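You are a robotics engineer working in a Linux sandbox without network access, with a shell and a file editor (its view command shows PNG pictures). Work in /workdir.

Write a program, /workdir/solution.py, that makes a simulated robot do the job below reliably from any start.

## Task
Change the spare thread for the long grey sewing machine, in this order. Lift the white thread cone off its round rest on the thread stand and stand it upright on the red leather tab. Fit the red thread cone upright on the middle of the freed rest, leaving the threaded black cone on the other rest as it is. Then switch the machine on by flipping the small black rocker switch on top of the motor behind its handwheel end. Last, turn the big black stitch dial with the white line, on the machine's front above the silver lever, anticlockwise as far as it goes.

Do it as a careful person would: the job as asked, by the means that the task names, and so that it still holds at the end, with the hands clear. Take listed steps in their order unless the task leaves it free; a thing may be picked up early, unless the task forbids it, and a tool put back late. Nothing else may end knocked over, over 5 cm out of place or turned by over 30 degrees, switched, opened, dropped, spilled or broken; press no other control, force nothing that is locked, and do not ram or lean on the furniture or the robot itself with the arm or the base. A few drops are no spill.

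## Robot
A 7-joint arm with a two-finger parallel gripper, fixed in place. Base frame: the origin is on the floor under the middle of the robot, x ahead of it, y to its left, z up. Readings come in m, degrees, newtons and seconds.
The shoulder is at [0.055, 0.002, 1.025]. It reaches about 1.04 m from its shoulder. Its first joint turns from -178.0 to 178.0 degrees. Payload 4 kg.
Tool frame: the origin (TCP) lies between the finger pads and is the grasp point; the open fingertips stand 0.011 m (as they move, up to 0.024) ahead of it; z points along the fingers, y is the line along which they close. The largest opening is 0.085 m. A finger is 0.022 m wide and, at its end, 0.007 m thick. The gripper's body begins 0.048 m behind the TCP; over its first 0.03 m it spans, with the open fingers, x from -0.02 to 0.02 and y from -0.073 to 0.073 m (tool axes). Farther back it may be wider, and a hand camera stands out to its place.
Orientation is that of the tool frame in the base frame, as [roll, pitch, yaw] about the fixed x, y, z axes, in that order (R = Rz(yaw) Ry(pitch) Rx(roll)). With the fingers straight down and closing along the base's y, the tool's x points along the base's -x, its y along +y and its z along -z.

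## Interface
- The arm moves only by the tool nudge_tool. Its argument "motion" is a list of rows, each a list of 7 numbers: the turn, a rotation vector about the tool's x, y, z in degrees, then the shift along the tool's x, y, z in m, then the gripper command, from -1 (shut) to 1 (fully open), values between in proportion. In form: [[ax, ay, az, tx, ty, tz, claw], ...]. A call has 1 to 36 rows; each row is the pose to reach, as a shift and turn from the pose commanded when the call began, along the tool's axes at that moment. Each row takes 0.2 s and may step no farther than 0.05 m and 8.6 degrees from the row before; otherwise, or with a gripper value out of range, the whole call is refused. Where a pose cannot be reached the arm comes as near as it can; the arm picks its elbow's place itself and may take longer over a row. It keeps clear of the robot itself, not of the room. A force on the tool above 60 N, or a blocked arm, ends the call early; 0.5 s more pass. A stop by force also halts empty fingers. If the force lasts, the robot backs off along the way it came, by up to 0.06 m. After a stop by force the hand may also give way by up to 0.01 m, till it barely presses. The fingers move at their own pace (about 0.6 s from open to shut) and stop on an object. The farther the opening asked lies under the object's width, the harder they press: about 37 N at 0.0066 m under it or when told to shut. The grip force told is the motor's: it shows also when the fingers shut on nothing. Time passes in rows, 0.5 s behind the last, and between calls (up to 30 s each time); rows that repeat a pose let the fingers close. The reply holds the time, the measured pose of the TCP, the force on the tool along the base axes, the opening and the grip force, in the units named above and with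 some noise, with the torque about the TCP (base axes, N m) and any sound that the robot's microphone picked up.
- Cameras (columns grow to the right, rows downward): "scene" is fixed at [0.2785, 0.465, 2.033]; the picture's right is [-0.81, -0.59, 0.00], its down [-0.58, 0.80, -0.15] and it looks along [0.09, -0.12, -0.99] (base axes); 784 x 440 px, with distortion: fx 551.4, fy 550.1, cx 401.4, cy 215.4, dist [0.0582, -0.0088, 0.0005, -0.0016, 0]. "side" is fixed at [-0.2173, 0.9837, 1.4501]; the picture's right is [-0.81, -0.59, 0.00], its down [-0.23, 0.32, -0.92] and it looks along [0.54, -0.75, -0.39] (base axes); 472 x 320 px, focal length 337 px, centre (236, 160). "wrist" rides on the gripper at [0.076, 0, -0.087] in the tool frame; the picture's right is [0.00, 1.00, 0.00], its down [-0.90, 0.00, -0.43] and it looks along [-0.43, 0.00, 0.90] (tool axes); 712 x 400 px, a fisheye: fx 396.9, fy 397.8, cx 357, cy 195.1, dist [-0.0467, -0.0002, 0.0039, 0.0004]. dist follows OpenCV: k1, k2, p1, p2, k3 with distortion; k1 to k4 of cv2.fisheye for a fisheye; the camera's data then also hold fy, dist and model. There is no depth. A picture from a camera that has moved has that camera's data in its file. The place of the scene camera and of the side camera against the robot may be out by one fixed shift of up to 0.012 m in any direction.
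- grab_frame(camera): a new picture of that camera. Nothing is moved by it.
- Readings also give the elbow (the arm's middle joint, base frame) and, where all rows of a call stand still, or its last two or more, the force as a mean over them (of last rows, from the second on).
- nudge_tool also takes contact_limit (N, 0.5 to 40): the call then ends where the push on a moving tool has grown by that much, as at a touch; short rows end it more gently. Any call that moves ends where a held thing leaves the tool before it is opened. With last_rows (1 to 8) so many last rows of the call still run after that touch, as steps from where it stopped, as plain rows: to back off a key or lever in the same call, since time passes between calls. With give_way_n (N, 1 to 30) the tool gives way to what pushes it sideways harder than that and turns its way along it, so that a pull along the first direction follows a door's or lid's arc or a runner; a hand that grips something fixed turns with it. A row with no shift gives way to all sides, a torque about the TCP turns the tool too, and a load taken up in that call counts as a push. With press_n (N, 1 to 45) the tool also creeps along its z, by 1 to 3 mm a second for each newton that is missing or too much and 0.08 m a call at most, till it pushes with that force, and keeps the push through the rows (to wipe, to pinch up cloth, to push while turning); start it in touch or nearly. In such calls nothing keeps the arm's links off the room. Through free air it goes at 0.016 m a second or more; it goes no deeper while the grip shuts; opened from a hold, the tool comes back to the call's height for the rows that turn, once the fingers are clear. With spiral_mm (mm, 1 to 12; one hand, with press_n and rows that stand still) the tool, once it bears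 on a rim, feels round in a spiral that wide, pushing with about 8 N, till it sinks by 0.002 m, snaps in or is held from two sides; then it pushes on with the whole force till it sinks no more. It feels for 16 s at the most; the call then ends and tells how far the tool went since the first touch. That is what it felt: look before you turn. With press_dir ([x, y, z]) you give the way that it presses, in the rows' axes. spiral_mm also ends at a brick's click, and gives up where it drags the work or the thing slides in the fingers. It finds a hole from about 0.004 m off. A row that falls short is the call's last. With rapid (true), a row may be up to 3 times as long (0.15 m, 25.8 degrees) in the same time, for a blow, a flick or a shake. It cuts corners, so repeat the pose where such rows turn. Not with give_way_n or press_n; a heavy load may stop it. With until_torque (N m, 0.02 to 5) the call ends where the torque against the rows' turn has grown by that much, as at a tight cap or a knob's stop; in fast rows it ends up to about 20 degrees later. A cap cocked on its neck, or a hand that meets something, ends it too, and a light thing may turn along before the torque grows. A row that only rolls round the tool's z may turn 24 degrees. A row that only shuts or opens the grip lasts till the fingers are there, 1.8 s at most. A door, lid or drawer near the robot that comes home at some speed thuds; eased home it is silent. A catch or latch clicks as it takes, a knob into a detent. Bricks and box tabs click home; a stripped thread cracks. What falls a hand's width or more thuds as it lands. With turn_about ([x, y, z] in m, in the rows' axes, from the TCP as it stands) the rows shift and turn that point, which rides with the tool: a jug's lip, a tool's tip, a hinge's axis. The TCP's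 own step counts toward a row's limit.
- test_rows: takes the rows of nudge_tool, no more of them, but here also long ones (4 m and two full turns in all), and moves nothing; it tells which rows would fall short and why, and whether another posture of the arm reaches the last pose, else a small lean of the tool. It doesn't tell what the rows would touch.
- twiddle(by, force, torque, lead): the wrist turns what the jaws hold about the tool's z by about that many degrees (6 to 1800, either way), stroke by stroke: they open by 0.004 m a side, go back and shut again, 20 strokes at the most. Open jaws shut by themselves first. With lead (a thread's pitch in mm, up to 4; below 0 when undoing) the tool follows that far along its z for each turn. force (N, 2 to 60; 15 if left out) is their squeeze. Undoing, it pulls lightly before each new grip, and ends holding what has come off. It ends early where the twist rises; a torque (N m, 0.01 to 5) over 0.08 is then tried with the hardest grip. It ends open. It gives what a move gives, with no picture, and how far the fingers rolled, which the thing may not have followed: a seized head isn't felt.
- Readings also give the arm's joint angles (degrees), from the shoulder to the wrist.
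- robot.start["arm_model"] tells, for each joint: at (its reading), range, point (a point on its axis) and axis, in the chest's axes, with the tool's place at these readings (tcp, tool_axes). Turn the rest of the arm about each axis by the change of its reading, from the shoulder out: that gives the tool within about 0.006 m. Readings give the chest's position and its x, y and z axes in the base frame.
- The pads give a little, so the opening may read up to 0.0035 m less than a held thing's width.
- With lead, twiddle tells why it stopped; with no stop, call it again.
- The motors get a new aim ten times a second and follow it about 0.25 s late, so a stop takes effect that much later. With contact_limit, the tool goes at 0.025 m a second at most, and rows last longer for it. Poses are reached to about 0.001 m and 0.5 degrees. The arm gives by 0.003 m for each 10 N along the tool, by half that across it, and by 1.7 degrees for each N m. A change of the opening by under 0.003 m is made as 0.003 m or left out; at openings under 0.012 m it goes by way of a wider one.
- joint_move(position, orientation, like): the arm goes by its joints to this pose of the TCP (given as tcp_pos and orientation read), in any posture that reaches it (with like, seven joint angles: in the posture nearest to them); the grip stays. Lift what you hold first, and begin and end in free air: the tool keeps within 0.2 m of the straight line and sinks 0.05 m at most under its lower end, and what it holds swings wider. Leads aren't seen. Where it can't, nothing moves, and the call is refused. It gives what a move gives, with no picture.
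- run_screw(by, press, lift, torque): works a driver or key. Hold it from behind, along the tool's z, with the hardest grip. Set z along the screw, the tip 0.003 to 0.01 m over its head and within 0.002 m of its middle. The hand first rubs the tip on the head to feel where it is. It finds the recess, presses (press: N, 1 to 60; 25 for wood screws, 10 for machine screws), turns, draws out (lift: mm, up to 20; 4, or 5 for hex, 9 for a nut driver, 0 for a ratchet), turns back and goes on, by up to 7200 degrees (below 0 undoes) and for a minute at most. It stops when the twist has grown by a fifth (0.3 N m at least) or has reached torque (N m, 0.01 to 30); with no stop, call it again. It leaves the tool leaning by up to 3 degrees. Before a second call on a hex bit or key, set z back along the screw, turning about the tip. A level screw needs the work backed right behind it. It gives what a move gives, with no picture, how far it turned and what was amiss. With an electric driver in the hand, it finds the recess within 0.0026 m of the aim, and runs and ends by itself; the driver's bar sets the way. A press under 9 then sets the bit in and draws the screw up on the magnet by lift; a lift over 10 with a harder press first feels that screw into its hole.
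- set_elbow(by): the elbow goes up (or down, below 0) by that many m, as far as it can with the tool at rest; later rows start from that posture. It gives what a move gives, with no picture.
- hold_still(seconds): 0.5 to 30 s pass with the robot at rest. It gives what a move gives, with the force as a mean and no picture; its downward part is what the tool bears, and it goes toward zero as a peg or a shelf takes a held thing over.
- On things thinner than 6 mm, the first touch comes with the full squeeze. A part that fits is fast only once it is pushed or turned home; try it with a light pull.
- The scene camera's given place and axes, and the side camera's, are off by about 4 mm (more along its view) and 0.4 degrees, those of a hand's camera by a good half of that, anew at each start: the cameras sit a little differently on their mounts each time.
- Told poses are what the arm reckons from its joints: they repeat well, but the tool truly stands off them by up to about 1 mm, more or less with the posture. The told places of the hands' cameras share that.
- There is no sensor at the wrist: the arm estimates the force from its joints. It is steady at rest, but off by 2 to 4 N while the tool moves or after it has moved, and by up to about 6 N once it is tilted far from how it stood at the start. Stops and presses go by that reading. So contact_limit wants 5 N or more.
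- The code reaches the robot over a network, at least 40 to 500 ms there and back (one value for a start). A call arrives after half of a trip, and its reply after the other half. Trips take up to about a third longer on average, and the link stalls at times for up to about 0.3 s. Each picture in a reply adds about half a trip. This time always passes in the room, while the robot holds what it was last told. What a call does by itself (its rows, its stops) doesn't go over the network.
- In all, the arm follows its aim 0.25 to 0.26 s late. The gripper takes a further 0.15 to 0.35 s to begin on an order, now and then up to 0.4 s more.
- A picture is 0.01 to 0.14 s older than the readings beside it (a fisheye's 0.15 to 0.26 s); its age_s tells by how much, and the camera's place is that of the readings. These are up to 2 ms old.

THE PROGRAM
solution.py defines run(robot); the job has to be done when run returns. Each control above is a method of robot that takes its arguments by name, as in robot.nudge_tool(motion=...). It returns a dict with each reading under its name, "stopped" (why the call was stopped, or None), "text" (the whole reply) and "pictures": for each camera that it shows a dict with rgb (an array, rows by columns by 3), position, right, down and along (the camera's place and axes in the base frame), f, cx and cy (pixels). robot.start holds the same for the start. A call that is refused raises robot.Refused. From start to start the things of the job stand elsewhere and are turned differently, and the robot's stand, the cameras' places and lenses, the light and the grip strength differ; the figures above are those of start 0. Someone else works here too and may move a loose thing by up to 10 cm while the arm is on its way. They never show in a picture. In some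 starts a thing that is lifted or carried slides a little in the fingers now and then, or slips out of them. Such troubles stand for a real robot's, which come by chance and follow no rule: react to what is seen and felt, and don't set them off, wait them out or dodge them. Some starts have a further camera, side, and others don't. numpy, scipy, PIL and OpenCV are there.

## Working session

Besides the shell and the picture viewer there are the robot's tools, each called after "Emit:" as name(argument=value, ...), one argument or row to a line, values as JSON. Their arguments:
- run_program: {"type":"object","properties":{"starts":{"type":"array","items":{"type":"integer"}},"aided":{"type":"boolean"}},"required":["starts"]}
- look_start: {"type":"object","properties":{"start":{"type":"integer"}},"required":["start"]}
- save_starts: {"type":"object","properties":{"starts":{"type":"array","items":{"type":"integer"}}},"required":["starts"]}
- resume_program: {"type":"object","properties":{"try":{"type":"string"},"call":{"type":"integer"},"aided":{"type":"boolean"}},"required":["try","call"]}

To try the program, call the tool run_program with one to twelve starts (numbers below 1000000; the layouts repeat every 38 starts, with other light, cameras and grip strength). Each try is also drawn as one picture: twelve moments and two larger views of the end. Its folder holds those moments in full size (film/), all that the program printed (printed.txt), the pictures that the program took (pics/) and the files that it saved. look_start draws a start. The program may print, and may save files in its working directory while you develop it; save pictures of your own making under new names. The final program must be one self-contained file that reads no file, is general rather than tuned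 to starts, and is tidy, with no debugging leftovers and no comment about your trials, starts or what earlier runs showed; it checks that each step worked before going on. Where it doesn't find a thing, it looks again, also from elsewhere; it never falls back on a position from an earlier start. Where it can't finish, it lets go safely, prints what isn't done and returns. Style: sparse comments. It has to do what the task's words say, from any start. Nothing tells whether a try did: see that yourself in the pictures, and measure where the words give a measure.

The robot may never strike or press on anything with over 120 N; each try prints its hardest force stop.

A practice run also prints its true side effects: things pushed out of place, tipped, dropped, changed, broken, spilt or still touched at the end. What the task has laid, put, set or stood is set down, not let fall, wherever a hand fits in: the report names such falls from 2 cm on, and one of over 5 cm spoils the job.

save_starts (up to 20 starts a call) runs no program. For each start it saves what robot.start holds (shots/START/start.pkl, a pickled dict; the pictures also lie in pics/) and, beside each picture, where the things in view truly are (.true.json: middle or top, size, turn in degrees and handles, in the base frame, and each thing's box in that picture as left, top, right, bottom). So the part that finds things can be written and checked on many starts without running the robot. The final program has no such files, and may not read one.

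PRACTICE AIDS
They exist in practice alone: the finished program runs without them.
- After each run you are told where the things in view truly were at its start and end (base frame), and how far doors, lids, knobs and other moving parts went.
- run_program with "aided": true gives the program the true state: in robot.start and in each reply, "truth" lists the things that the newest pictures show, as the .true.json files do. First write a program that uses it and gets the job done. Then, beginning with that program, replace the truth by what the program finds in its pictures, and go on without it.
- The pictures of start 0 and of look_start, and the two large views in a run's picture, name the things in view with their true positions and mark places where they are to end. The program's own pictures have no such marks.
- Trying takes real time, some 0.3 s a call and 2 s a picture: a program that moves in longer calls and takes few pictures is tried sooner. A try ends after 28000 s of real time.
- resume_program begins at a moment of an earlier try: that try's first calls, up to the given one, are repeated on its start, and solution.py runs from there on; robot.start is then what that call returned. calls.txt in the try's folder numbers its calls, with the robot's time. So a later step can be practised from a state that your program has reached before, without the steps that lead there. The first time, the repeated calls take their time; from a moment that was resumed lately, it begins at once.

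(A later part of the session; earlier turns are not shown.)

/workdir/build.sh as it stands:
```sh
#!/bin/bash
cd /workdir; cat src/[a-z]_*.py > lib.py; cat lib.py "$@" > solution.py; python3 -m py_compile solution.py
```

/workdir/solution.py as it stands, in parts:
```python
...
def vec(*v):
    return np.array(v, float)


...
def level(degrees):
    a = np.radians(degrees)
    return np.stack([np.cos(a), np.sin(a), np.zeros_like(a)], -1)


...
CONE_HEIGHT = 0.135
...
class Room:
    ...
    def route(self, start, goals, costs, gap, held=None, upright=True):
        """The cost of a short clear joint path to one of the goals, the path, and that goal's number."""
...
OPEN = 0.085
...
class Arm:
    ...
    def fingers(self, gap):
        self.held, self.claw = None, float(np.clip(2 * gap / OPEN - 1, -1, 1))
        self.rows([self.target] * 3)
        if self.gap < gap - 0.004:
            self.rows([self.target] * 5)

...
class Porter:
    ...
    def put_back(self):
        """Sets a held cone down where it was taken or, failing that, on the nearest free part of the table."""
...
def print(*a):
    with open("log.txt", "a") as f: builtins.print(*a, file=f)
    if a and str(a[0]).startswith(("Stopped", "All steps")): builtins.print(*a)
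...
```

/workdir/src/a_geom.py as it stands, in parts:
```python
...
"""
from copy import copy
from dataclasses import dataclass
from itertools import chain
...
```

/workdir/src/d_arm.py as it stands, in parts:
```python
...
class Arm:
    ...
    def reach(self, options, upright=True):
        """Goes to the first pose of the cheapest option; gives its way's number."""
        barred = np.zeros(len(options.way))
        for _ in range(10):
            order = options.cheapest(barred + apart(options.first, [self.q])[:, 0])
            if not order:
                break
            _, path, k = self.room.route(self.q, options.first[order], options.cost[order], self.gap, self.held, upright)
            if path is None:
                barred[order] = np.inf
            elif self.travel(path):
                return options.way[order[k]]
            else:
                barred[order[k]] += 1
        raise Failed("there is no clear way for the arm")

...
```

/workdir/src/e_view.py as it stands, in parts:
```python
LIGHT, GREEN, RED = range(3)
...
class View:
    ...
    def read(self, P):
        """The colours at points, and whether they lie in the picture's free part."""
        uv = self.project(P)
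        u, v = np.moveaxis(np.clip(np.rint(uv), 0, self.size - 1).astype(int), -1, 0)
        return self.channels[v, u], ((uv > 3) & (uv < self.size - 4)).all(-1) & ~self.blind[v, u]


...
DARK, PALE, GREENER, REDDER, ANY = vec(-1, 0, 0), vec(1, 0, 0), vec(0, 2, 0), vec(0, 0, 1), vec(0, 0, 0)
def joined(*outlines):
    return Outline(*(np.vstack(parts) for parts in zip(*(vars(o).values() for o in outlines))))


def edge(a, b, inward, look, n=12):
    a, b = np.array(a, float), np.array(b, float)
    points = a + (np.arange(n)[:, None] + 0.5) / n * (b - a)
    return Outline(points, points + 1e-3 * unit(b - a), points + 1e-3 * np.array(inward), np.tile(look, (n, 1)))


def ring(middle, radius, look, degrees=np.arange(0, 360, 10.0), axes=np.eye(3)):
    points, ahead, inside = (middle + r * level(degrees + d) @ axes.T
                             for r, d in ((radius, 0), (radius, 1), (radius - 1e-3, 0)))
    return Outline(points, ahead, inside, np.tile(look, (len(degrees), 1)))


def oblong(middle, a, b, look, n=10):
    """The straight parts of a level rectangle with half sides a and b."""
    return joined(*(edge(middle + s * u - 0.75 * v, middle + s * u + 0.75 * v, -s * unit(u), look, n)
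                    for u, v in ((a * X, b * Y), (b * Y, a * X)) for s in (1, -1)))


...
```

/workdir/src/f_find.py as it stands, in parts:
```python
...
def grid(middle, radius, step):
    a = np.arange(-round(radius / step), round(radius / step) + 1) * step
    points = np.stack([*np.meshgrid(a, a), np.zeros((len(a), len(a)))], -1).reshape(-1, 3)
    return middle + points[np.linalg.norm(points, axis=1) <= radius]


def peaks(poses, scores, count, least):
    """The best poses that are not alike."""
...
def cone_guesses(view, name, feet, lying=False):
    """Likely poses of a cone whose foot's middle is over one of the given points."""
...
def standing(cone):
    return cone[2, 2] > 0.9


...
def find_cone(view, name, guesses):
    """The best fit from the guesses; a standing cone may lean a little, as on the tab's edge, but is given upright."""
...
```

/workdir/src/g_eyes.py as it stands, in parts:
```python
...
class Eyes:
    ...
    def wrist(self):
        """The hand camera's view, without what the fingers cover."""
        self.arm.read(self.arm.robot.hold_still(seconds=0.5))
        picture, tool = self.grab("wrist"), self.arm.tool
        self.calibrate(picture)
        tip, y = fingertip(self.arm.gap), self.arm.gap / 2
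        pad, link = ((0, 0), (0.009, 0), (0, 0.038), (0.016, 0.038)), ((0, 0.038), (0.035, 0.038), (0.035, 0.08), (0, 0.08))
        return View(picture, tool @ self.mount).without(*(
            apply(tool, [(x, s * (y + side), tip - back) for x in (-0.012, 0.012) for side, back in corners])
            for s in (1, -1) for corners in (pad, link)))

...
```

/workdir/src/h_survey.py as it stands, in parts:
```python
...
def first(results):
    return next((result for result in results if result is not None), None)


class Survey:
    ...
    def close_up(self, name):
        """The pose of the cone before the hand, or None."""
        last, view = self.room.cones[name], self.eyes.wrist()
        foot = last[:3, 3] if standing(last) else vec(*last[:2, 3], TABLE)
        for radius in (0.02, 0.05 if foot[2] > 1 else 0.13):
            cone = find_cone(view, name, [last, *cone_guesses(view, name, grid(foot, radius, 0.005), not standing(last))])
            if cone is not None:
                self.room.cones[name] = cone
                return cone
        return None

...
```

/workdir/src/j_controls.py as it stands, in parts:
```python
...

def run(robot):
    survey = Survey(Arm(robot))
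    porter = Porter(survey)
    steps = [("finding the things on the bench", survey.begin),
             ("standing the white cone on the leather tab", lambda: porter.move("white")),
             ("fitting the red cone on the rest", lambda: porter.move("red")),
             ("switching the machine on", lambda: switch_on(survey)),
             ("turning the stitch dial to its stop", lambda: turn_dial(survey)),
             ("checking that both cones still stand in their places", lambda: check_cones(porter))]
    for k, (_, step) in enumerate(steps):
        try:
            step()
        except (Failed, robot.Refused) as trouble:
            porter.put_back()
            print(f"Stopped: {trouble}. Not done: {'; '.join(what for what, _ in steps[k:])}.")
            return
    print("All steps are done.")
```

```bash
cd /workdir && python3 dev/odd.py 021; grep MOVED runs/021*/log.txt | cut -c10-120
```

```text
021_start10 {'picks': 2, 'puts': 2, 'search': 1, 'unseated': 2, 'rock': -2, 'dial': -2, 'click': -1, 'white': 7} ['white132@317.5', 'white58@317.5', 'white552@317.5', 'white473@317.5', 'white126@328.1', 'white573@328.1', 'white574@328.1', 'red9@191.3'] low share 0.62 
021_start12 {'picks': 1, 'puts': 1, 'search': 1, 'unseated': 1, 'rock': -2, 'dial': -2, 'click': -1, 'white': 8} [] low share 0.63 
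021_start13 {'picks': 1, 'puts': 1, 'search': 1, 'unseated': 1, 'rock': -2, 'dial': -2, 'click': -1} [] low share 0.8 
021_start36 {'picks': 1, 'puts': 1, 'search': 1, 'unseated': 1, 'rock': -2, 'dial': -2, 'click': -1} [] low share 0.74 
021_start37 {'picks': 1, 'puts': 1, 'search': 1, 'unseated': 1, 'rock': -2, 'dial': -2, 'click': -1, 'white': 5} ['white311@216.8', 'white313@216.8'] low share 0.68 
021_start9 {'search': 1, 'rock': -2, 'dial': -2, 'click': -1, 'white': 5} ['white277@184.6', 'white410@184.6', 'white557@184.6'] low share 0.66 
start10/log.txt:  42.5 MOVED belief [-460.9,-253.8,823.0]@43.1 -> [-510.9,-233.8,823.0]@43.1
start10/log.txt: 150.1 MOVED belief [-200.1,-359.1,820.0]@0.0 -> [-260.1,-319.1,820.0]@0.0
start10/log.txt: 278.1 MOVED belief [-460.2,-249.3,821.5]@0.0 -> [-510.2,-309.3,821.5]@0.0
start12/log.txt:  49.0 MOVED belief [-424.6,-283.9,823.0]@26.9 -> [-454.6,-353.9,823.0]@26.9
start12/log.txt: 139.8 MOVED belief [-239.3,-375.0,820.0]@0.0 -> [-159.3,-355.0,820.0]@0.0
start12/log.txt: 197.6 MOVED belief [-425.0,-282.9,821.5]@0.0 -> [-395.0,-342.9,821.5]@0.0
start13/log.txt:  32.2 MOVED belief [-432.9,-206.1,823.0]@168.6 -> [-382.9,-206.1,823.0]@168.6
start13/log.txt: 109.6 MOVED belief [-73.1,-352.9,820.0]@0.0 -> [-113.1,-262.9,820.0]@0.0
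start13/log.txt: 175.2 MOVED belief [-431.7,-208.7,821.5]@0.0 -> [-451.7,-158.7,821.5]@0.0
start36/log.txt:  36.6 MOVED belief [-501.2,-340.0,823.0]@89.1 -> [-501.2,-300.0,823.0]@89.1
start36/log.txt: 126.4 MOVED belief [-361.4,-194.5,820.0]@0.0 -> [-441.4,-154.5,820.0]@0.0
start36/log.txt: 217.4 MOVED belief [-500.3,-339.7,821.5]@0.0 -> [-450.3,-349.7,821.5]@0.0
start37/log.txt:  35.1 MOVED belief [-411.7,-378.4,823.0]@-0.1 -> [-461.7,-348.4,823.0]@-0.1
start37/log.txt: 130.9 MOVED belief [-239.6,-320.3,820.0]@0.0 -> [-289.6,-290.3,820.0]@0.0
start37/log.txt: 184.3 MOVED belief [-412.3,-377.2,821.5]@0.0 -> [-502.3,-367.2,821.5]@0.0
start9/log.txt:  35.1 MOVED belief [-389.1,-324.9,823.0]@27.9 -> [-459.1,-364.9,823.0]@27.9
start9/log.txt:  72.0 MOVED belief [-374.9,-218.7,820.0]@0.0 -> [-434.9,-208.7,820.0]@0.0
start9/log.txt: 146.4 MOVED belief [-390.4,-326.0,821.5]@0.0 -> [-300.4,-366.0,821.5]@0.0
```

```bash
cd /workdir && python3 - <<'E'
def sub(p,a,b,new):
    s=open(p).read(); i=s.index(a); j=s.index(b,i) if b else len(s); open(p,'w').write(s[:i]+new+s[j:])
def rep(p,a,b):
    s=open(p).read(); assert s.count(a)==1,(a,s.count(a)); open(p,'w').write(s.replace(a,b))
p='src/j_controls.py'
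rep(p,'''            porter.put_back()
            print(f"Stopped: {trouble}. Not done: {'; '.join(what for what, _ in steps[k:])}.")
            return
''','''            print(f"Stopped: {trouble}. Not done: {'; '.join(what for what, _ in steps[k:])}.")
            let_go(porter)
            return
''')
rep(p,'''def run(robot):''','''def let_go(porter):
    arm = porter.arm
    with suppress(Failed, arm.robot.Refused):
        porter.put_back()
        if arm.held is None:
            arm.fingers(OPEN)
    if arm.held is not None:
        print(f"The {porter.name} cone is still in the hand: no safe place for it could be reached.")


def run(robot):''')
rep('src/a_geom.py','from copy import copy\n','from contextlib import suppress\nfrom copy import copy\n')
E
./build.sh; python3 - <<'E'
import re,ast
s=open('/workdir/solution.py').read(); t=ast.parse(s)
names=set()
for n in ast.walk(t):
    if isinstance(n,(ast.FunctionDef,ast.ClassDef)): names.add(n.name)
    if isinstance(n,ast.Name) and isinstance(n.ctx,ast.Store): names.add(n.id)
    if isinstance(n,ast.Attribute) and isinstance(n.ctx,ast.Store): names.add(n.attr)
    if isinstance(n,ast.alias): names.add(n.asname or n.name)
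print([n for n in names if len(re.findall(rf'\b{n}\b',s))<2])
print([(i+1,len(l)) for i,l in enumerate(s.split('\n')) if len(l)>120])
E
grep -c "\* gap" runs/020*/log.txt | tr '\n' ' '; cat src/e_view.py; sed -n '123,$p' src/f_find.py
```

```text
['run']
[(485, 121), (824, 122), (861, 124), (906, 127), (927, 122), (971, 124), (1167, 122)]
runs/020_start27/log.txt:1 runs/020_start28/log.txt:2 runs/020_start29/log.txt:0 runs/020_start30/log.txt:2 runs/020_start31/log.txt:2 runs/020_start32/log.txt:0 runs/020_start33/log.txt:0 runs/020_start34/log.txt:0 

LIGHT, GREEN, RED = range(3)


def camera_pose(picture):
    axes = np.column_stack([picture["right"], picture["down"], picture["along"]])
    return pose(picture["position"], Rotation.from_matrix(axes).as_matrix())


def ramp(value, low, high):
    return np.clip((value - low) / (high - low), 0, 1)


class View:
    """A picture as logarithmic light, green and red channels, with its camera's pose."""

    def __init__(self, picture, camera):
        self.camera = camera
        self.focal = vec(picture["f"], picture.get("fy", picture["f"]))
        self.centre = vec(picture["cx"], picture["cy"])
        self.dist, self.fisheye = picture.get("dist", np.zeros(5)), picture.get("model") == "fisheye"
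        rgb = np.log(cv2.GaussianBlur(np.float32(picture["rgb"]), (0, 0), 0.7) + 12)
        pixels = rgb[::4, ::4].reshape(-1, 3)
        pale = pixels[(np.ptp(pixels, axis=1) < 0.22) & (pixels.max(1) < np.log(262))]
        pale = pale if len(pale) > 200 else pixels
        r, g, b = np.moveaxis(rgb - np.median(pale[pale[:, 1] >= np.percentile(pale[:, 1], 70)], 0), 2, 0)
        self.channels = np.dstack([(r + g + b) / 3, g - b - np.maximum(r - g, 0), r - g - np.maximum(g - b, 0) / 2])
        self.size, self.blind = vec(*r.shape[::-1]), np.zeros(r.shape, bool)

    def without(self, *bodies):
        """The same view, blind to what the convex bodies (sets of points) cover."""
        mask = np.zeros(self.blind.shape, np.uint8)
        for body in bodies:
            cv2.fillConvexPoly(mask, cv2.convexHull(np.int32(self.project(body))), 1)
        view = copy(self)
        view.blind = self.blind | (cv2.dilate(mask, np.ones((7, 7), np.uint8)) > 0)
        return view

    def eye(self, T):
        return apply(inverse(T), self.camera[:3, 3])

    def project(self, P):
        x, y, z = np.moveaxis(apply(inverse(self.camera), P), -1, 0)
        k = self.dist
        if self.fisheye:
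            r = np.hypot(x, y) + 1e-12
            t = np.arctan2(r, z)
            scale = t * np.polyval([*k[3::-1], 1], t * t) / r
            return np.stack([x * scale, y * scale], -1) * self.focal + self.centre
        x, y = x / np.maximum(z, 1e-3), y / np.maximum(z, 1e-3)
        r2 = np.minimum(x * x + y * y, 2)
        scale = np.polyval([k[4], k[1], k[0], 1], r2) + 2 * k[2] * y + 2 * k[3] * x
        return np.stack([x * scale + k[3] * r2, y * scale + k[2] * r2], -1) * self.focal + self.centre

    def sample(self, uv):
        return np.stack([ndimage.map_coordinates(self.channels[..., c], np.moveaxis(uv[..., ::-1], -1, 0),
                                                 order=1, mode="nearest") for c in range(3)], -1)

    def read(self, P):
        """The colours at points, and whether they lie in the picture's free part."""
        uv = self.project(P)
        u, v = np.moveaxis(np.clip(np.rint(uv), 0, self.size - 1).astype(int), -1, 0)
        return self.channels[v, u], ((uv > 3) & (uv < self.size - 4)).all(-1) & ~self.blind[v, u]


@dataclass
class Outline:
    """Points on edges, each with a point further along its edge, one inside it, and its look.

    The look weighs the channels so that the inside is the higher side; all zeros accept any edge.
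    """
    points: np.ndarray
    ahead: np.ndarray
    inside: np.ndarray
    look: np.ndarray

    def only(self, keep):
        return Outline(*(part[keep] for part in vars(self).values()))


DARK, PALE, GREENER, REDDER, ANY = vec(-1, 0, 0), vec(1, 0, 0), vec(0, 2, 0), vec(0, 0, 1), vec(0, 0, 0)


def joined(*outlines):
    return Outline(*(np.vstack(parts) for parts in zip(*(vars(o).values() for o in outlines))))


def edge(a, b, inward, look, n=12):
    a, b = np.array(a, float), np.array(b, float)
    points = a + (np.arange(n)[:, None] + 0.5) / n * (b - a)
    return Outline(points, points + 1e-3 * unit(b - a), points + 1e-3 * np.array(inward), np.tile(look, (n, 1)))


def ring(middle, radius, look, degrees=np.arange(0, 360, 10.0), axes=np.eye(3)):
    points, ahead, inside = (middle + r * level(degrees + d) @ axes.T
                             for r, d in ((radius, 0), (radius, 1), (radius - 1e-3, 0)))
    return Outline(points, ahead, inside, np.tile(look, (len(degrees), 1)))


def oblong(middle, a, b, look, n=10):
    """The straight parts of a level rectangle with half sides a and b."""
    return joined(*(edge(middle + s * u - 0.75 * v, middle + s * u + 0.75 * v, -s * unit(u), look, n)
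                    for u, v in ((a * X, b * Y), (b * Y, a * X)) for s in (1, -1)))


def edge_profiles(view, outline, T, reach):
    """Pixels, inward normals and the edge strength at each whole pixel along the normals."""
    uv, ahead, inside = (view.project(apply(T, P)) for P in (outline.points, outline.ahead, outline.inside))
    normal = unit((ahead - uv) @ [[0, 1], [-1, 0]] + 1e-12)
    normal *= np.sign(np.sum(normal * (inside - uv), 1, keepdims=True))
    profile = view.sample(uv[:, None] + np.arange(-reach - 2, reach + 3)[:, None] * normal[:, None])
    change = profile[:, 2:] - profile[:, :-2]
    signed = np.einsum("nkc,nc->nk", change, outline.look)
    return uv, normal, np.where(outline.look.any(1)[:, None], signed, np.linalg.norm(change, axis=2))


def fit(view, model, T, freedom, reaches=(8, 5, 3, 2), faint=0.06, needed=0.5):
    """Move a model onto the picture's edges; gives its pose and the share of its outline that is met.

    model(eye) is the outline seen from an eye, both in the model's own frame; freedom is how far it
    may well shift along (m) and turn about (degrees) its own axes; the needed share must be in view.
    """
    first, freedom, x, share = T, np.array(freedom, float), np.zeros(6), 0.0

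    def moved(x):
        step = x * freedom
        return first @ pose(step[:3], Rotation.from_rotvec(step[3:], degrees=True).as_matrix())

    for reach in reaches:
        outline = model(view.eye(moved(x)))
        shown = view.read(apply(moved(x), outline.points))[1]
        if shown.mean() < needed:
            return first, 0.0
        outline = outline.only(shown)
        uv, normal, strength = edge_profiles(view, outline, moved(x), reach)
        before, here, after = strength[:, :-2], strength[:, 1:-1], strength[:, 2:]
        offsets = np.arange(-reach, reach + 1)
        peaks = np.where((here >= before) & (here > after) & (here > faint), here, 0)
        best = np.arange(len(uv)), (np.sqrt(peaks) * np.exp(-0.5 * (offsets / reach) ** 2)).argmax(1)
        bend = np.minimum(before[best] - 2 * here[best] + after[best], -1e-6)
        found = offsets[best[1]] + np.clip((before[best] - after[best]) / (2 * bend), -0.5, 0.5)
        weight = np.minimum(peaks[best] / (3 * faint), 1)

        def misses(x):
            return np.sum((view.project(apply(moved(x), outline.points)) - uv) * normal, 1) - found

        for _ in range(4):
            miss = misses(x)
            J = np.column_stack([(misses(x + 1e-3 * e) - miss) / 1e-3 for e in np.eye(6)])
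            w = weight / (1 + (miss / (0.4 * reach)) ** 2) ** 2 / 4
            x = x - np.linalg.solve(J.T @ (w[:, None] * J) + np.eye(6), J.T @ (w * miss) + x)
        pixel = np.linalg.norm(outline.points - view.eye(moved(x)), axis=1) / view.focal[0]
        share = np.mean((np.abs(misses(x)) < np.maximum(1.5, 0.0008 / pixel)) & (weight > 0))
    return moved(x), float(share)
def coloured(name, colours):
    if name == "red":
        return ramp(colours[..., RED], 0.25, 0.45)
    return ramp(colours[..., LIGHT], -0.8, -0.5) * ramp(-np.abs(colours[..., 1:]).max(-1), -0.22, -0.14)


def cone_guesses(view, name, feet, lying=False):
    """Likely poses of a cone whose foot's middle is over one of the given points."""
    if lying:
        slope = np.degrees(np.arctan((FLANGE - CONE_RADII[name][1]) / 0.107))
        poses = placings(feet + FLANGE * Z, turn(Z, np.arange(0, 360, 12)) @ turn(Y, 90 + slope))
    else:
        poses = placings(feet, [np.eye(3)])
    poses = poses[view.read(apply_each(poses, vec(0, 0, 0.06)[None])[:, 0])[1]]
    if not len(poses):
        return []
    eyes = np.einsum("nij,ni->nj", poses[:, :3, :3], view.camera[:3, 3] - poses[:, :3, 3])
    facing = poses.copy()
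    facing[:, :3, :3] = poses[:, :3, :3] @ turn(Z, np.degrees(np.arctan2(eyes[:, 1], eyes[:, 0])))
    # Pairs of a point on the thread and one beside it: sides, foot, then the shoulder from front to back.
    pairs = [(r * level(s * 45) + h * Z, (r + 0.008) * s * Y + h * Z) for s in (1, -1)
             for h in (0.035, 0.055, 0.075, 0.095) for r in [np.interp(h, CONE_LEVELS, CONE_RADII[name])]]
    pairs += [(0.026 * level(a) + 0.025 * Z, 0.041 * level(a) - 0.008 * lying * Z) for a in (-60, -20, 20, 60)]
    pairs += [(0.019 * level(a) + 0.108 * Z, (CONE_HEIGHT + 0.008 * lying) * Z) for a in (0, 40, -40, 80, -80, 120, -120)]
    (inner, shown), (outer, _) = (view.read(apply_each(facing, np.array(P))) for P in zip(*pairs))
    met = shown * coloured(name, inner) * ramp(np.linalg.norm(inner - outer, axis=2), 0.02, 0.15)
    scores = np.where(angle(eyes - CONE_HEIGHT * Z, Z) < 15, met[:, -7:].mean(1), met[:, :-2].mean(1))
    return list(peaks(poses, scores, 30, 0.2))


def standing(cone):
    return cone[2, 2] > 0.9


def waist(cone):
    return apply(cone, 0.05 * Z)


def find_cone(view, name, guesses):
    """The best fit from the guesses; a standing cone may lean a little, as on the tab's edge, but is given upright."""
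    best = None, 0.55
    for guess in guesses:
        T, share = guess, 0.3
        for lean in (0, 1.5):
            if 0.3 <= share < 0.8:
                freedom = (0.01, 0.01, 0.002, lean, lean, 0) if standing(guess) else (0.002, 0.01, 0.01, 6, 1, 0)
                T, share = fit(view, lambda eye: cone_outline(name, eye), T, freedom, reaches(view, T), 0.04, 0.6)
        if share > best[1] and abs(T[2, 3] - guess[2, 3]) < 0.006:
            if not standing(guess):
                best = T, share
            elif angle(T[:3, 2], Z) < 6 and (share > 0.8 or hollow(view, T)):
                best = pose(vec(*waist(T)[:2], guess[2, 3])), share
    return best[0]


def hollow(view, T):
    """Whether a standing cone's top shows a pale rim round a darker hole."""
    spokes = np.arange(0.002, 0.0145, 0.001)[:, None, None] * level(np.arange(0, 360, 30)) + CONE_HEIGHT * Z
    colours = view.sample(view.project(apply(T, spokes)))
    hole, rim = np.percentile(colours[:7, :, LIGHT], 25), colours[7:]
    return ((rim[..., LIGHT] > hole + 0.15) & (rim[..., RED] < 0.4)).any(0).mean() > 0.8 and colours[:5, :, RED].max() < 0.4


def reaches(view, T, size=0.008):
    """Search lengths in pixels for a guess that may be off by a size."""
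    scale = view.focal[0] / np.linalg.norm(view.eye(T))
    return np.clip(scale * vec(size, size / 2, size / 3, size / 4), (3, 3, 3, 2), 16).astype(int)


def find_tab(view, middles, needed=0.6):
    colours, shown = view.read(middles)
    red = middles[shown & (coloured("red", colours) > 0.5)]
    if not len(red):
        return None
    poses = placings(middles[cdist(middles, red).min(1) < 0.04], turn(Z, np.arange(0, 180, 10)))
    inside = np.array([(x, y, 0) for x in np.linspace(-0.047, 0.047, 6) for y in (-0.022, 0, 0.022)])
    (inner, seen_in), (outer, seen_out) = (view.read(apply_each(poses, P)) for P in (
        inside, oblong(0 * Z, TAB[0] + 0.007, TAB[1] + 0.007, ANY, 4).points))
    leather = coloured("red", inner) * ramp(-inner[..., RED], -0.9, -0.75)
    scores = (seen_in * (2 * leather - 1)).mean(1) - (seen_out * coloured("red", outer)).mean(1)
    outline = oblong(0 * Z, TAB[0] - 0.0015, TAB[1] - 0.0015, REDDER)
    best = None, 0.6
    for guess in peaks(poses, scores, 3, 0.15):
        T, share = fit(view, lambda eye: outline, guess, (0.01, 0.01, 0, 0, 0, 8), reaches(view, guess), needed=needed)
        if share > best[1]:
            best = T, share
    return best[0]


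def find_near(view, outline, place, freedom, needed=0.5):
    """The place of a fixed part, searched for round where it belongs on the bench."""
    across = np.eye(3)[np.argsort(freedom)[1:]] * 0.004
    tries = [fit(view, outline, pose(place + d), (*freedom, 0, 0, 0), reaches(view, pose(place), 0.003), needed=needed)
             for d in (0 * X, *across, *-across)]
    T, share = max(tries, key=lambda t: t[1])
    return T[:3, 3] if share > 0.55 else None


def find_rest(view):
    outline = joined(ring(vec(-0.001, 0, -0.0012), 0.0564, DARK), ring(vec(-0.001, 0, -0.0046), 0.0668, ANY))
    return find_near(view, lambda eye: outline, REST_TOP * Z, (0.006, 0.006, 0), 0.4)


def find_rocker(view):
    outline = joined(oblong(vec(-0.0003, 0.0006, 0.0005), 0.0125, 0.0094, DARK),
                     *(edge((0.0035, y, 0.0044), (0.006, y, 0.0044), s * Y, PALE, 8) for s, y in ((1, -0.0006), (-1, 0.0012))))
    return find_near(view, lambda eye: outline, ROCKER, (0.006, 0.006, 0))


def read_rocker(view, rocker):
    """Whether the switch is on, from how far out its white mark lies; None if this view does not tell."""
    eye = view.eye(pose(rocker))
    off, on = (x + (0.0044 - z) * eye[0] / eye[2] for x, z in ((0.0037, 0.0054), (0.0056, 0.0034)))
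    patch = grid(vec(0.0047, 0, 0.0044), 0.005, 0.00025)
    light = view.sample(view.project(rocker + patch))[:, LIGHT]
    weights = np.clip(light - (np.median(light) + light.max()) / 2, 0, None)
    if on - off < 0.001 or weights.max() < 0.2:
        return None
    return np.average(patch[:, 0], weights=weights) > (on + off) / 2


def find_dial(view):
    """The middle of the dial's face."""
    def outline(eye):
        degrees, axes = np.arange(0, 360, 5.0), turn(Y, 90)
        rear = level(degrees) @ axes.T @ unit(eye) > 0.1
        return joined(ring(0 * X, 0.0266, DARK, degrees[~rear], axes), ring(0.016 * X, 0.0275, DARK, degrees[rear], axes))
    return find_near(view, outline, DIAL, (0, 0.006, 0.006))


def read_dial(view, face):
    """How many degrees the white line stands anticlockwise of the top."""
    degrees = np.arange(-180, 180, 0.5)
    spokes = face + np.linspace(0.012, 0.023, 12)[:, None, None] * (turn(-X, degrees) @ Z)
    light = view.sample(view.project(spokes))[..., LIGHT].mean(0)
    light = np.clip(light - (np.median(light) + light.max()) / 2, 0, None)
    off = (degrees - degrees[light.argmax()] + 180) % 360 - 180
    if light.max() < 0.15 or light[np.abs(off) > 15].any():
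        return None
    return degrees[light.argmax()] + np.average(off, weights=light)
```

```bash
cd /workdir && python3 - <<'E'
def rep(p,a,b):
    s=open(p).read(); assert s.count(a)==1,(a,s.count(a)); open(p,'w').write(s.replace(a,b))
rep('src/d_arm.py','''            _, path, k = self.room.route(self.q, options.first[order], options.cost[order], self.gap, self.held, upright)
''','''            goals, costs = options.first[order], options.cost[order]
            _, path, k = self.room.route(self.q, goals, costs, self.gap, self.held, upright)
''')
p='src/f_find.py'
rep(p,'''    pairs += [(0.019 * level(a) + 0.108 * Z, (CONE_HEIGHT + 0.008 * lying) * Z) for a in (0, 40, -40, 80, -80, 120, -120)]
''','''    pairs += [(0.019 * level(a) + 0.108 * Z, (CONE_HEIGHT + 0.008 * lying) * Z)
              for a in (0, 40, -40, 80, -80, 120, -120)]
''')
rep(p,'''    return ((rim[..., LIGHT] > hole + 0.15) & (rim[..., RED] < 0.4)).any(0).mean() > 0.8 and colours[:5, :, RED].max() < 0.4
''','''    pale = (rim[..., LIGHT] > hole + 0.15) & (rim[..., RED] < 0.4)
    return pale.any(0).mean() > 0.8 and colours[:5, :, RED].max() < 0.4
''')
rep(p,'''    outline = joined(oblong(vec(-0.0003, 0.0006, 0.0005), 0.0125, 0.0094, DARK),
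                     *(edge((0.0035, y, 0.0044), (0.006, y, 0.0044), s * Y, PALE, 8) for s, y in ((1, -0.0006), (-1, 0.0012))))
''','''    mark = [edge((0.0035, y, 0.0044), (0.006, y, 0.0044), s * Y, PALE, 8) for s, y in ((1, -0.0006), (-1, 0.0012))]
    outline = joined(oblong(vec(-0.0003, 0.0006, 0.0005), 0.0125, 0.0094, DARK), *mark)
''')
rep(p,'''        return joined(ring(0 * X, 0.0266, DARK, degrees[~rear], axes), ring(0.016 * X, 0.0275, DARK, degrees[rear], axes))
''','''        return joined(ring(0 * X, 0.0266, DARK, degrees[~rear], axes),
                      ring(0.016 * X, 0.0275, DARK, degrees[rear], axes))
''')
rep('src/g_eyes.py','''        pad, link = ((0, 0), (0.009, 0), (0, 0.038), (0.016, 0.038)), ((0, 0.038), (0.035, 0.038), (0.035, 0.08), (0, 0.08))
''','''        pad = (0, 0), (0.009, 0), (0, 0.038), (0.016, 0.038)
        link = (0, 0.038), (0.035, 0.038), (0.035, 0.08), (0, 0.08)
''')
rep('src/h_survey.py','''            cone = find_cone(view, name, [last, *cone_guesses(view, name, grid(foot, radius, 0.005), not standing(last))])
''','''            guesses = cone_guesses(view, name, grid(foot, radius, 0.005), not standing(last))
            cone = find_cone(view, name, [last, *guesses])
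''')
rep('src/e_view.py','"""Move a model onto','"""Moves a model onto')
rep('src/e_view.py','''        peaks = np.where((here >= before) & (here > after) & (here > faint), here, 0)
        best = np.arange(len(uv)), (np.sqrt(peaks) *''','''        crests = np.where((here >= before) & (here > after) & (here > faint), here, 0)
        best = np.arange(len(uv)), (np.sqrt(crests) *''')
rep('src/e_view.py','np.minimum(peaks[best]','np.minimum(crests[best]')
E
./build.sh; awk 'length>120' solution.py; cp solution.py v/clean_1.py; ./build.sh dev/log.py
```

```text
(no output)
```

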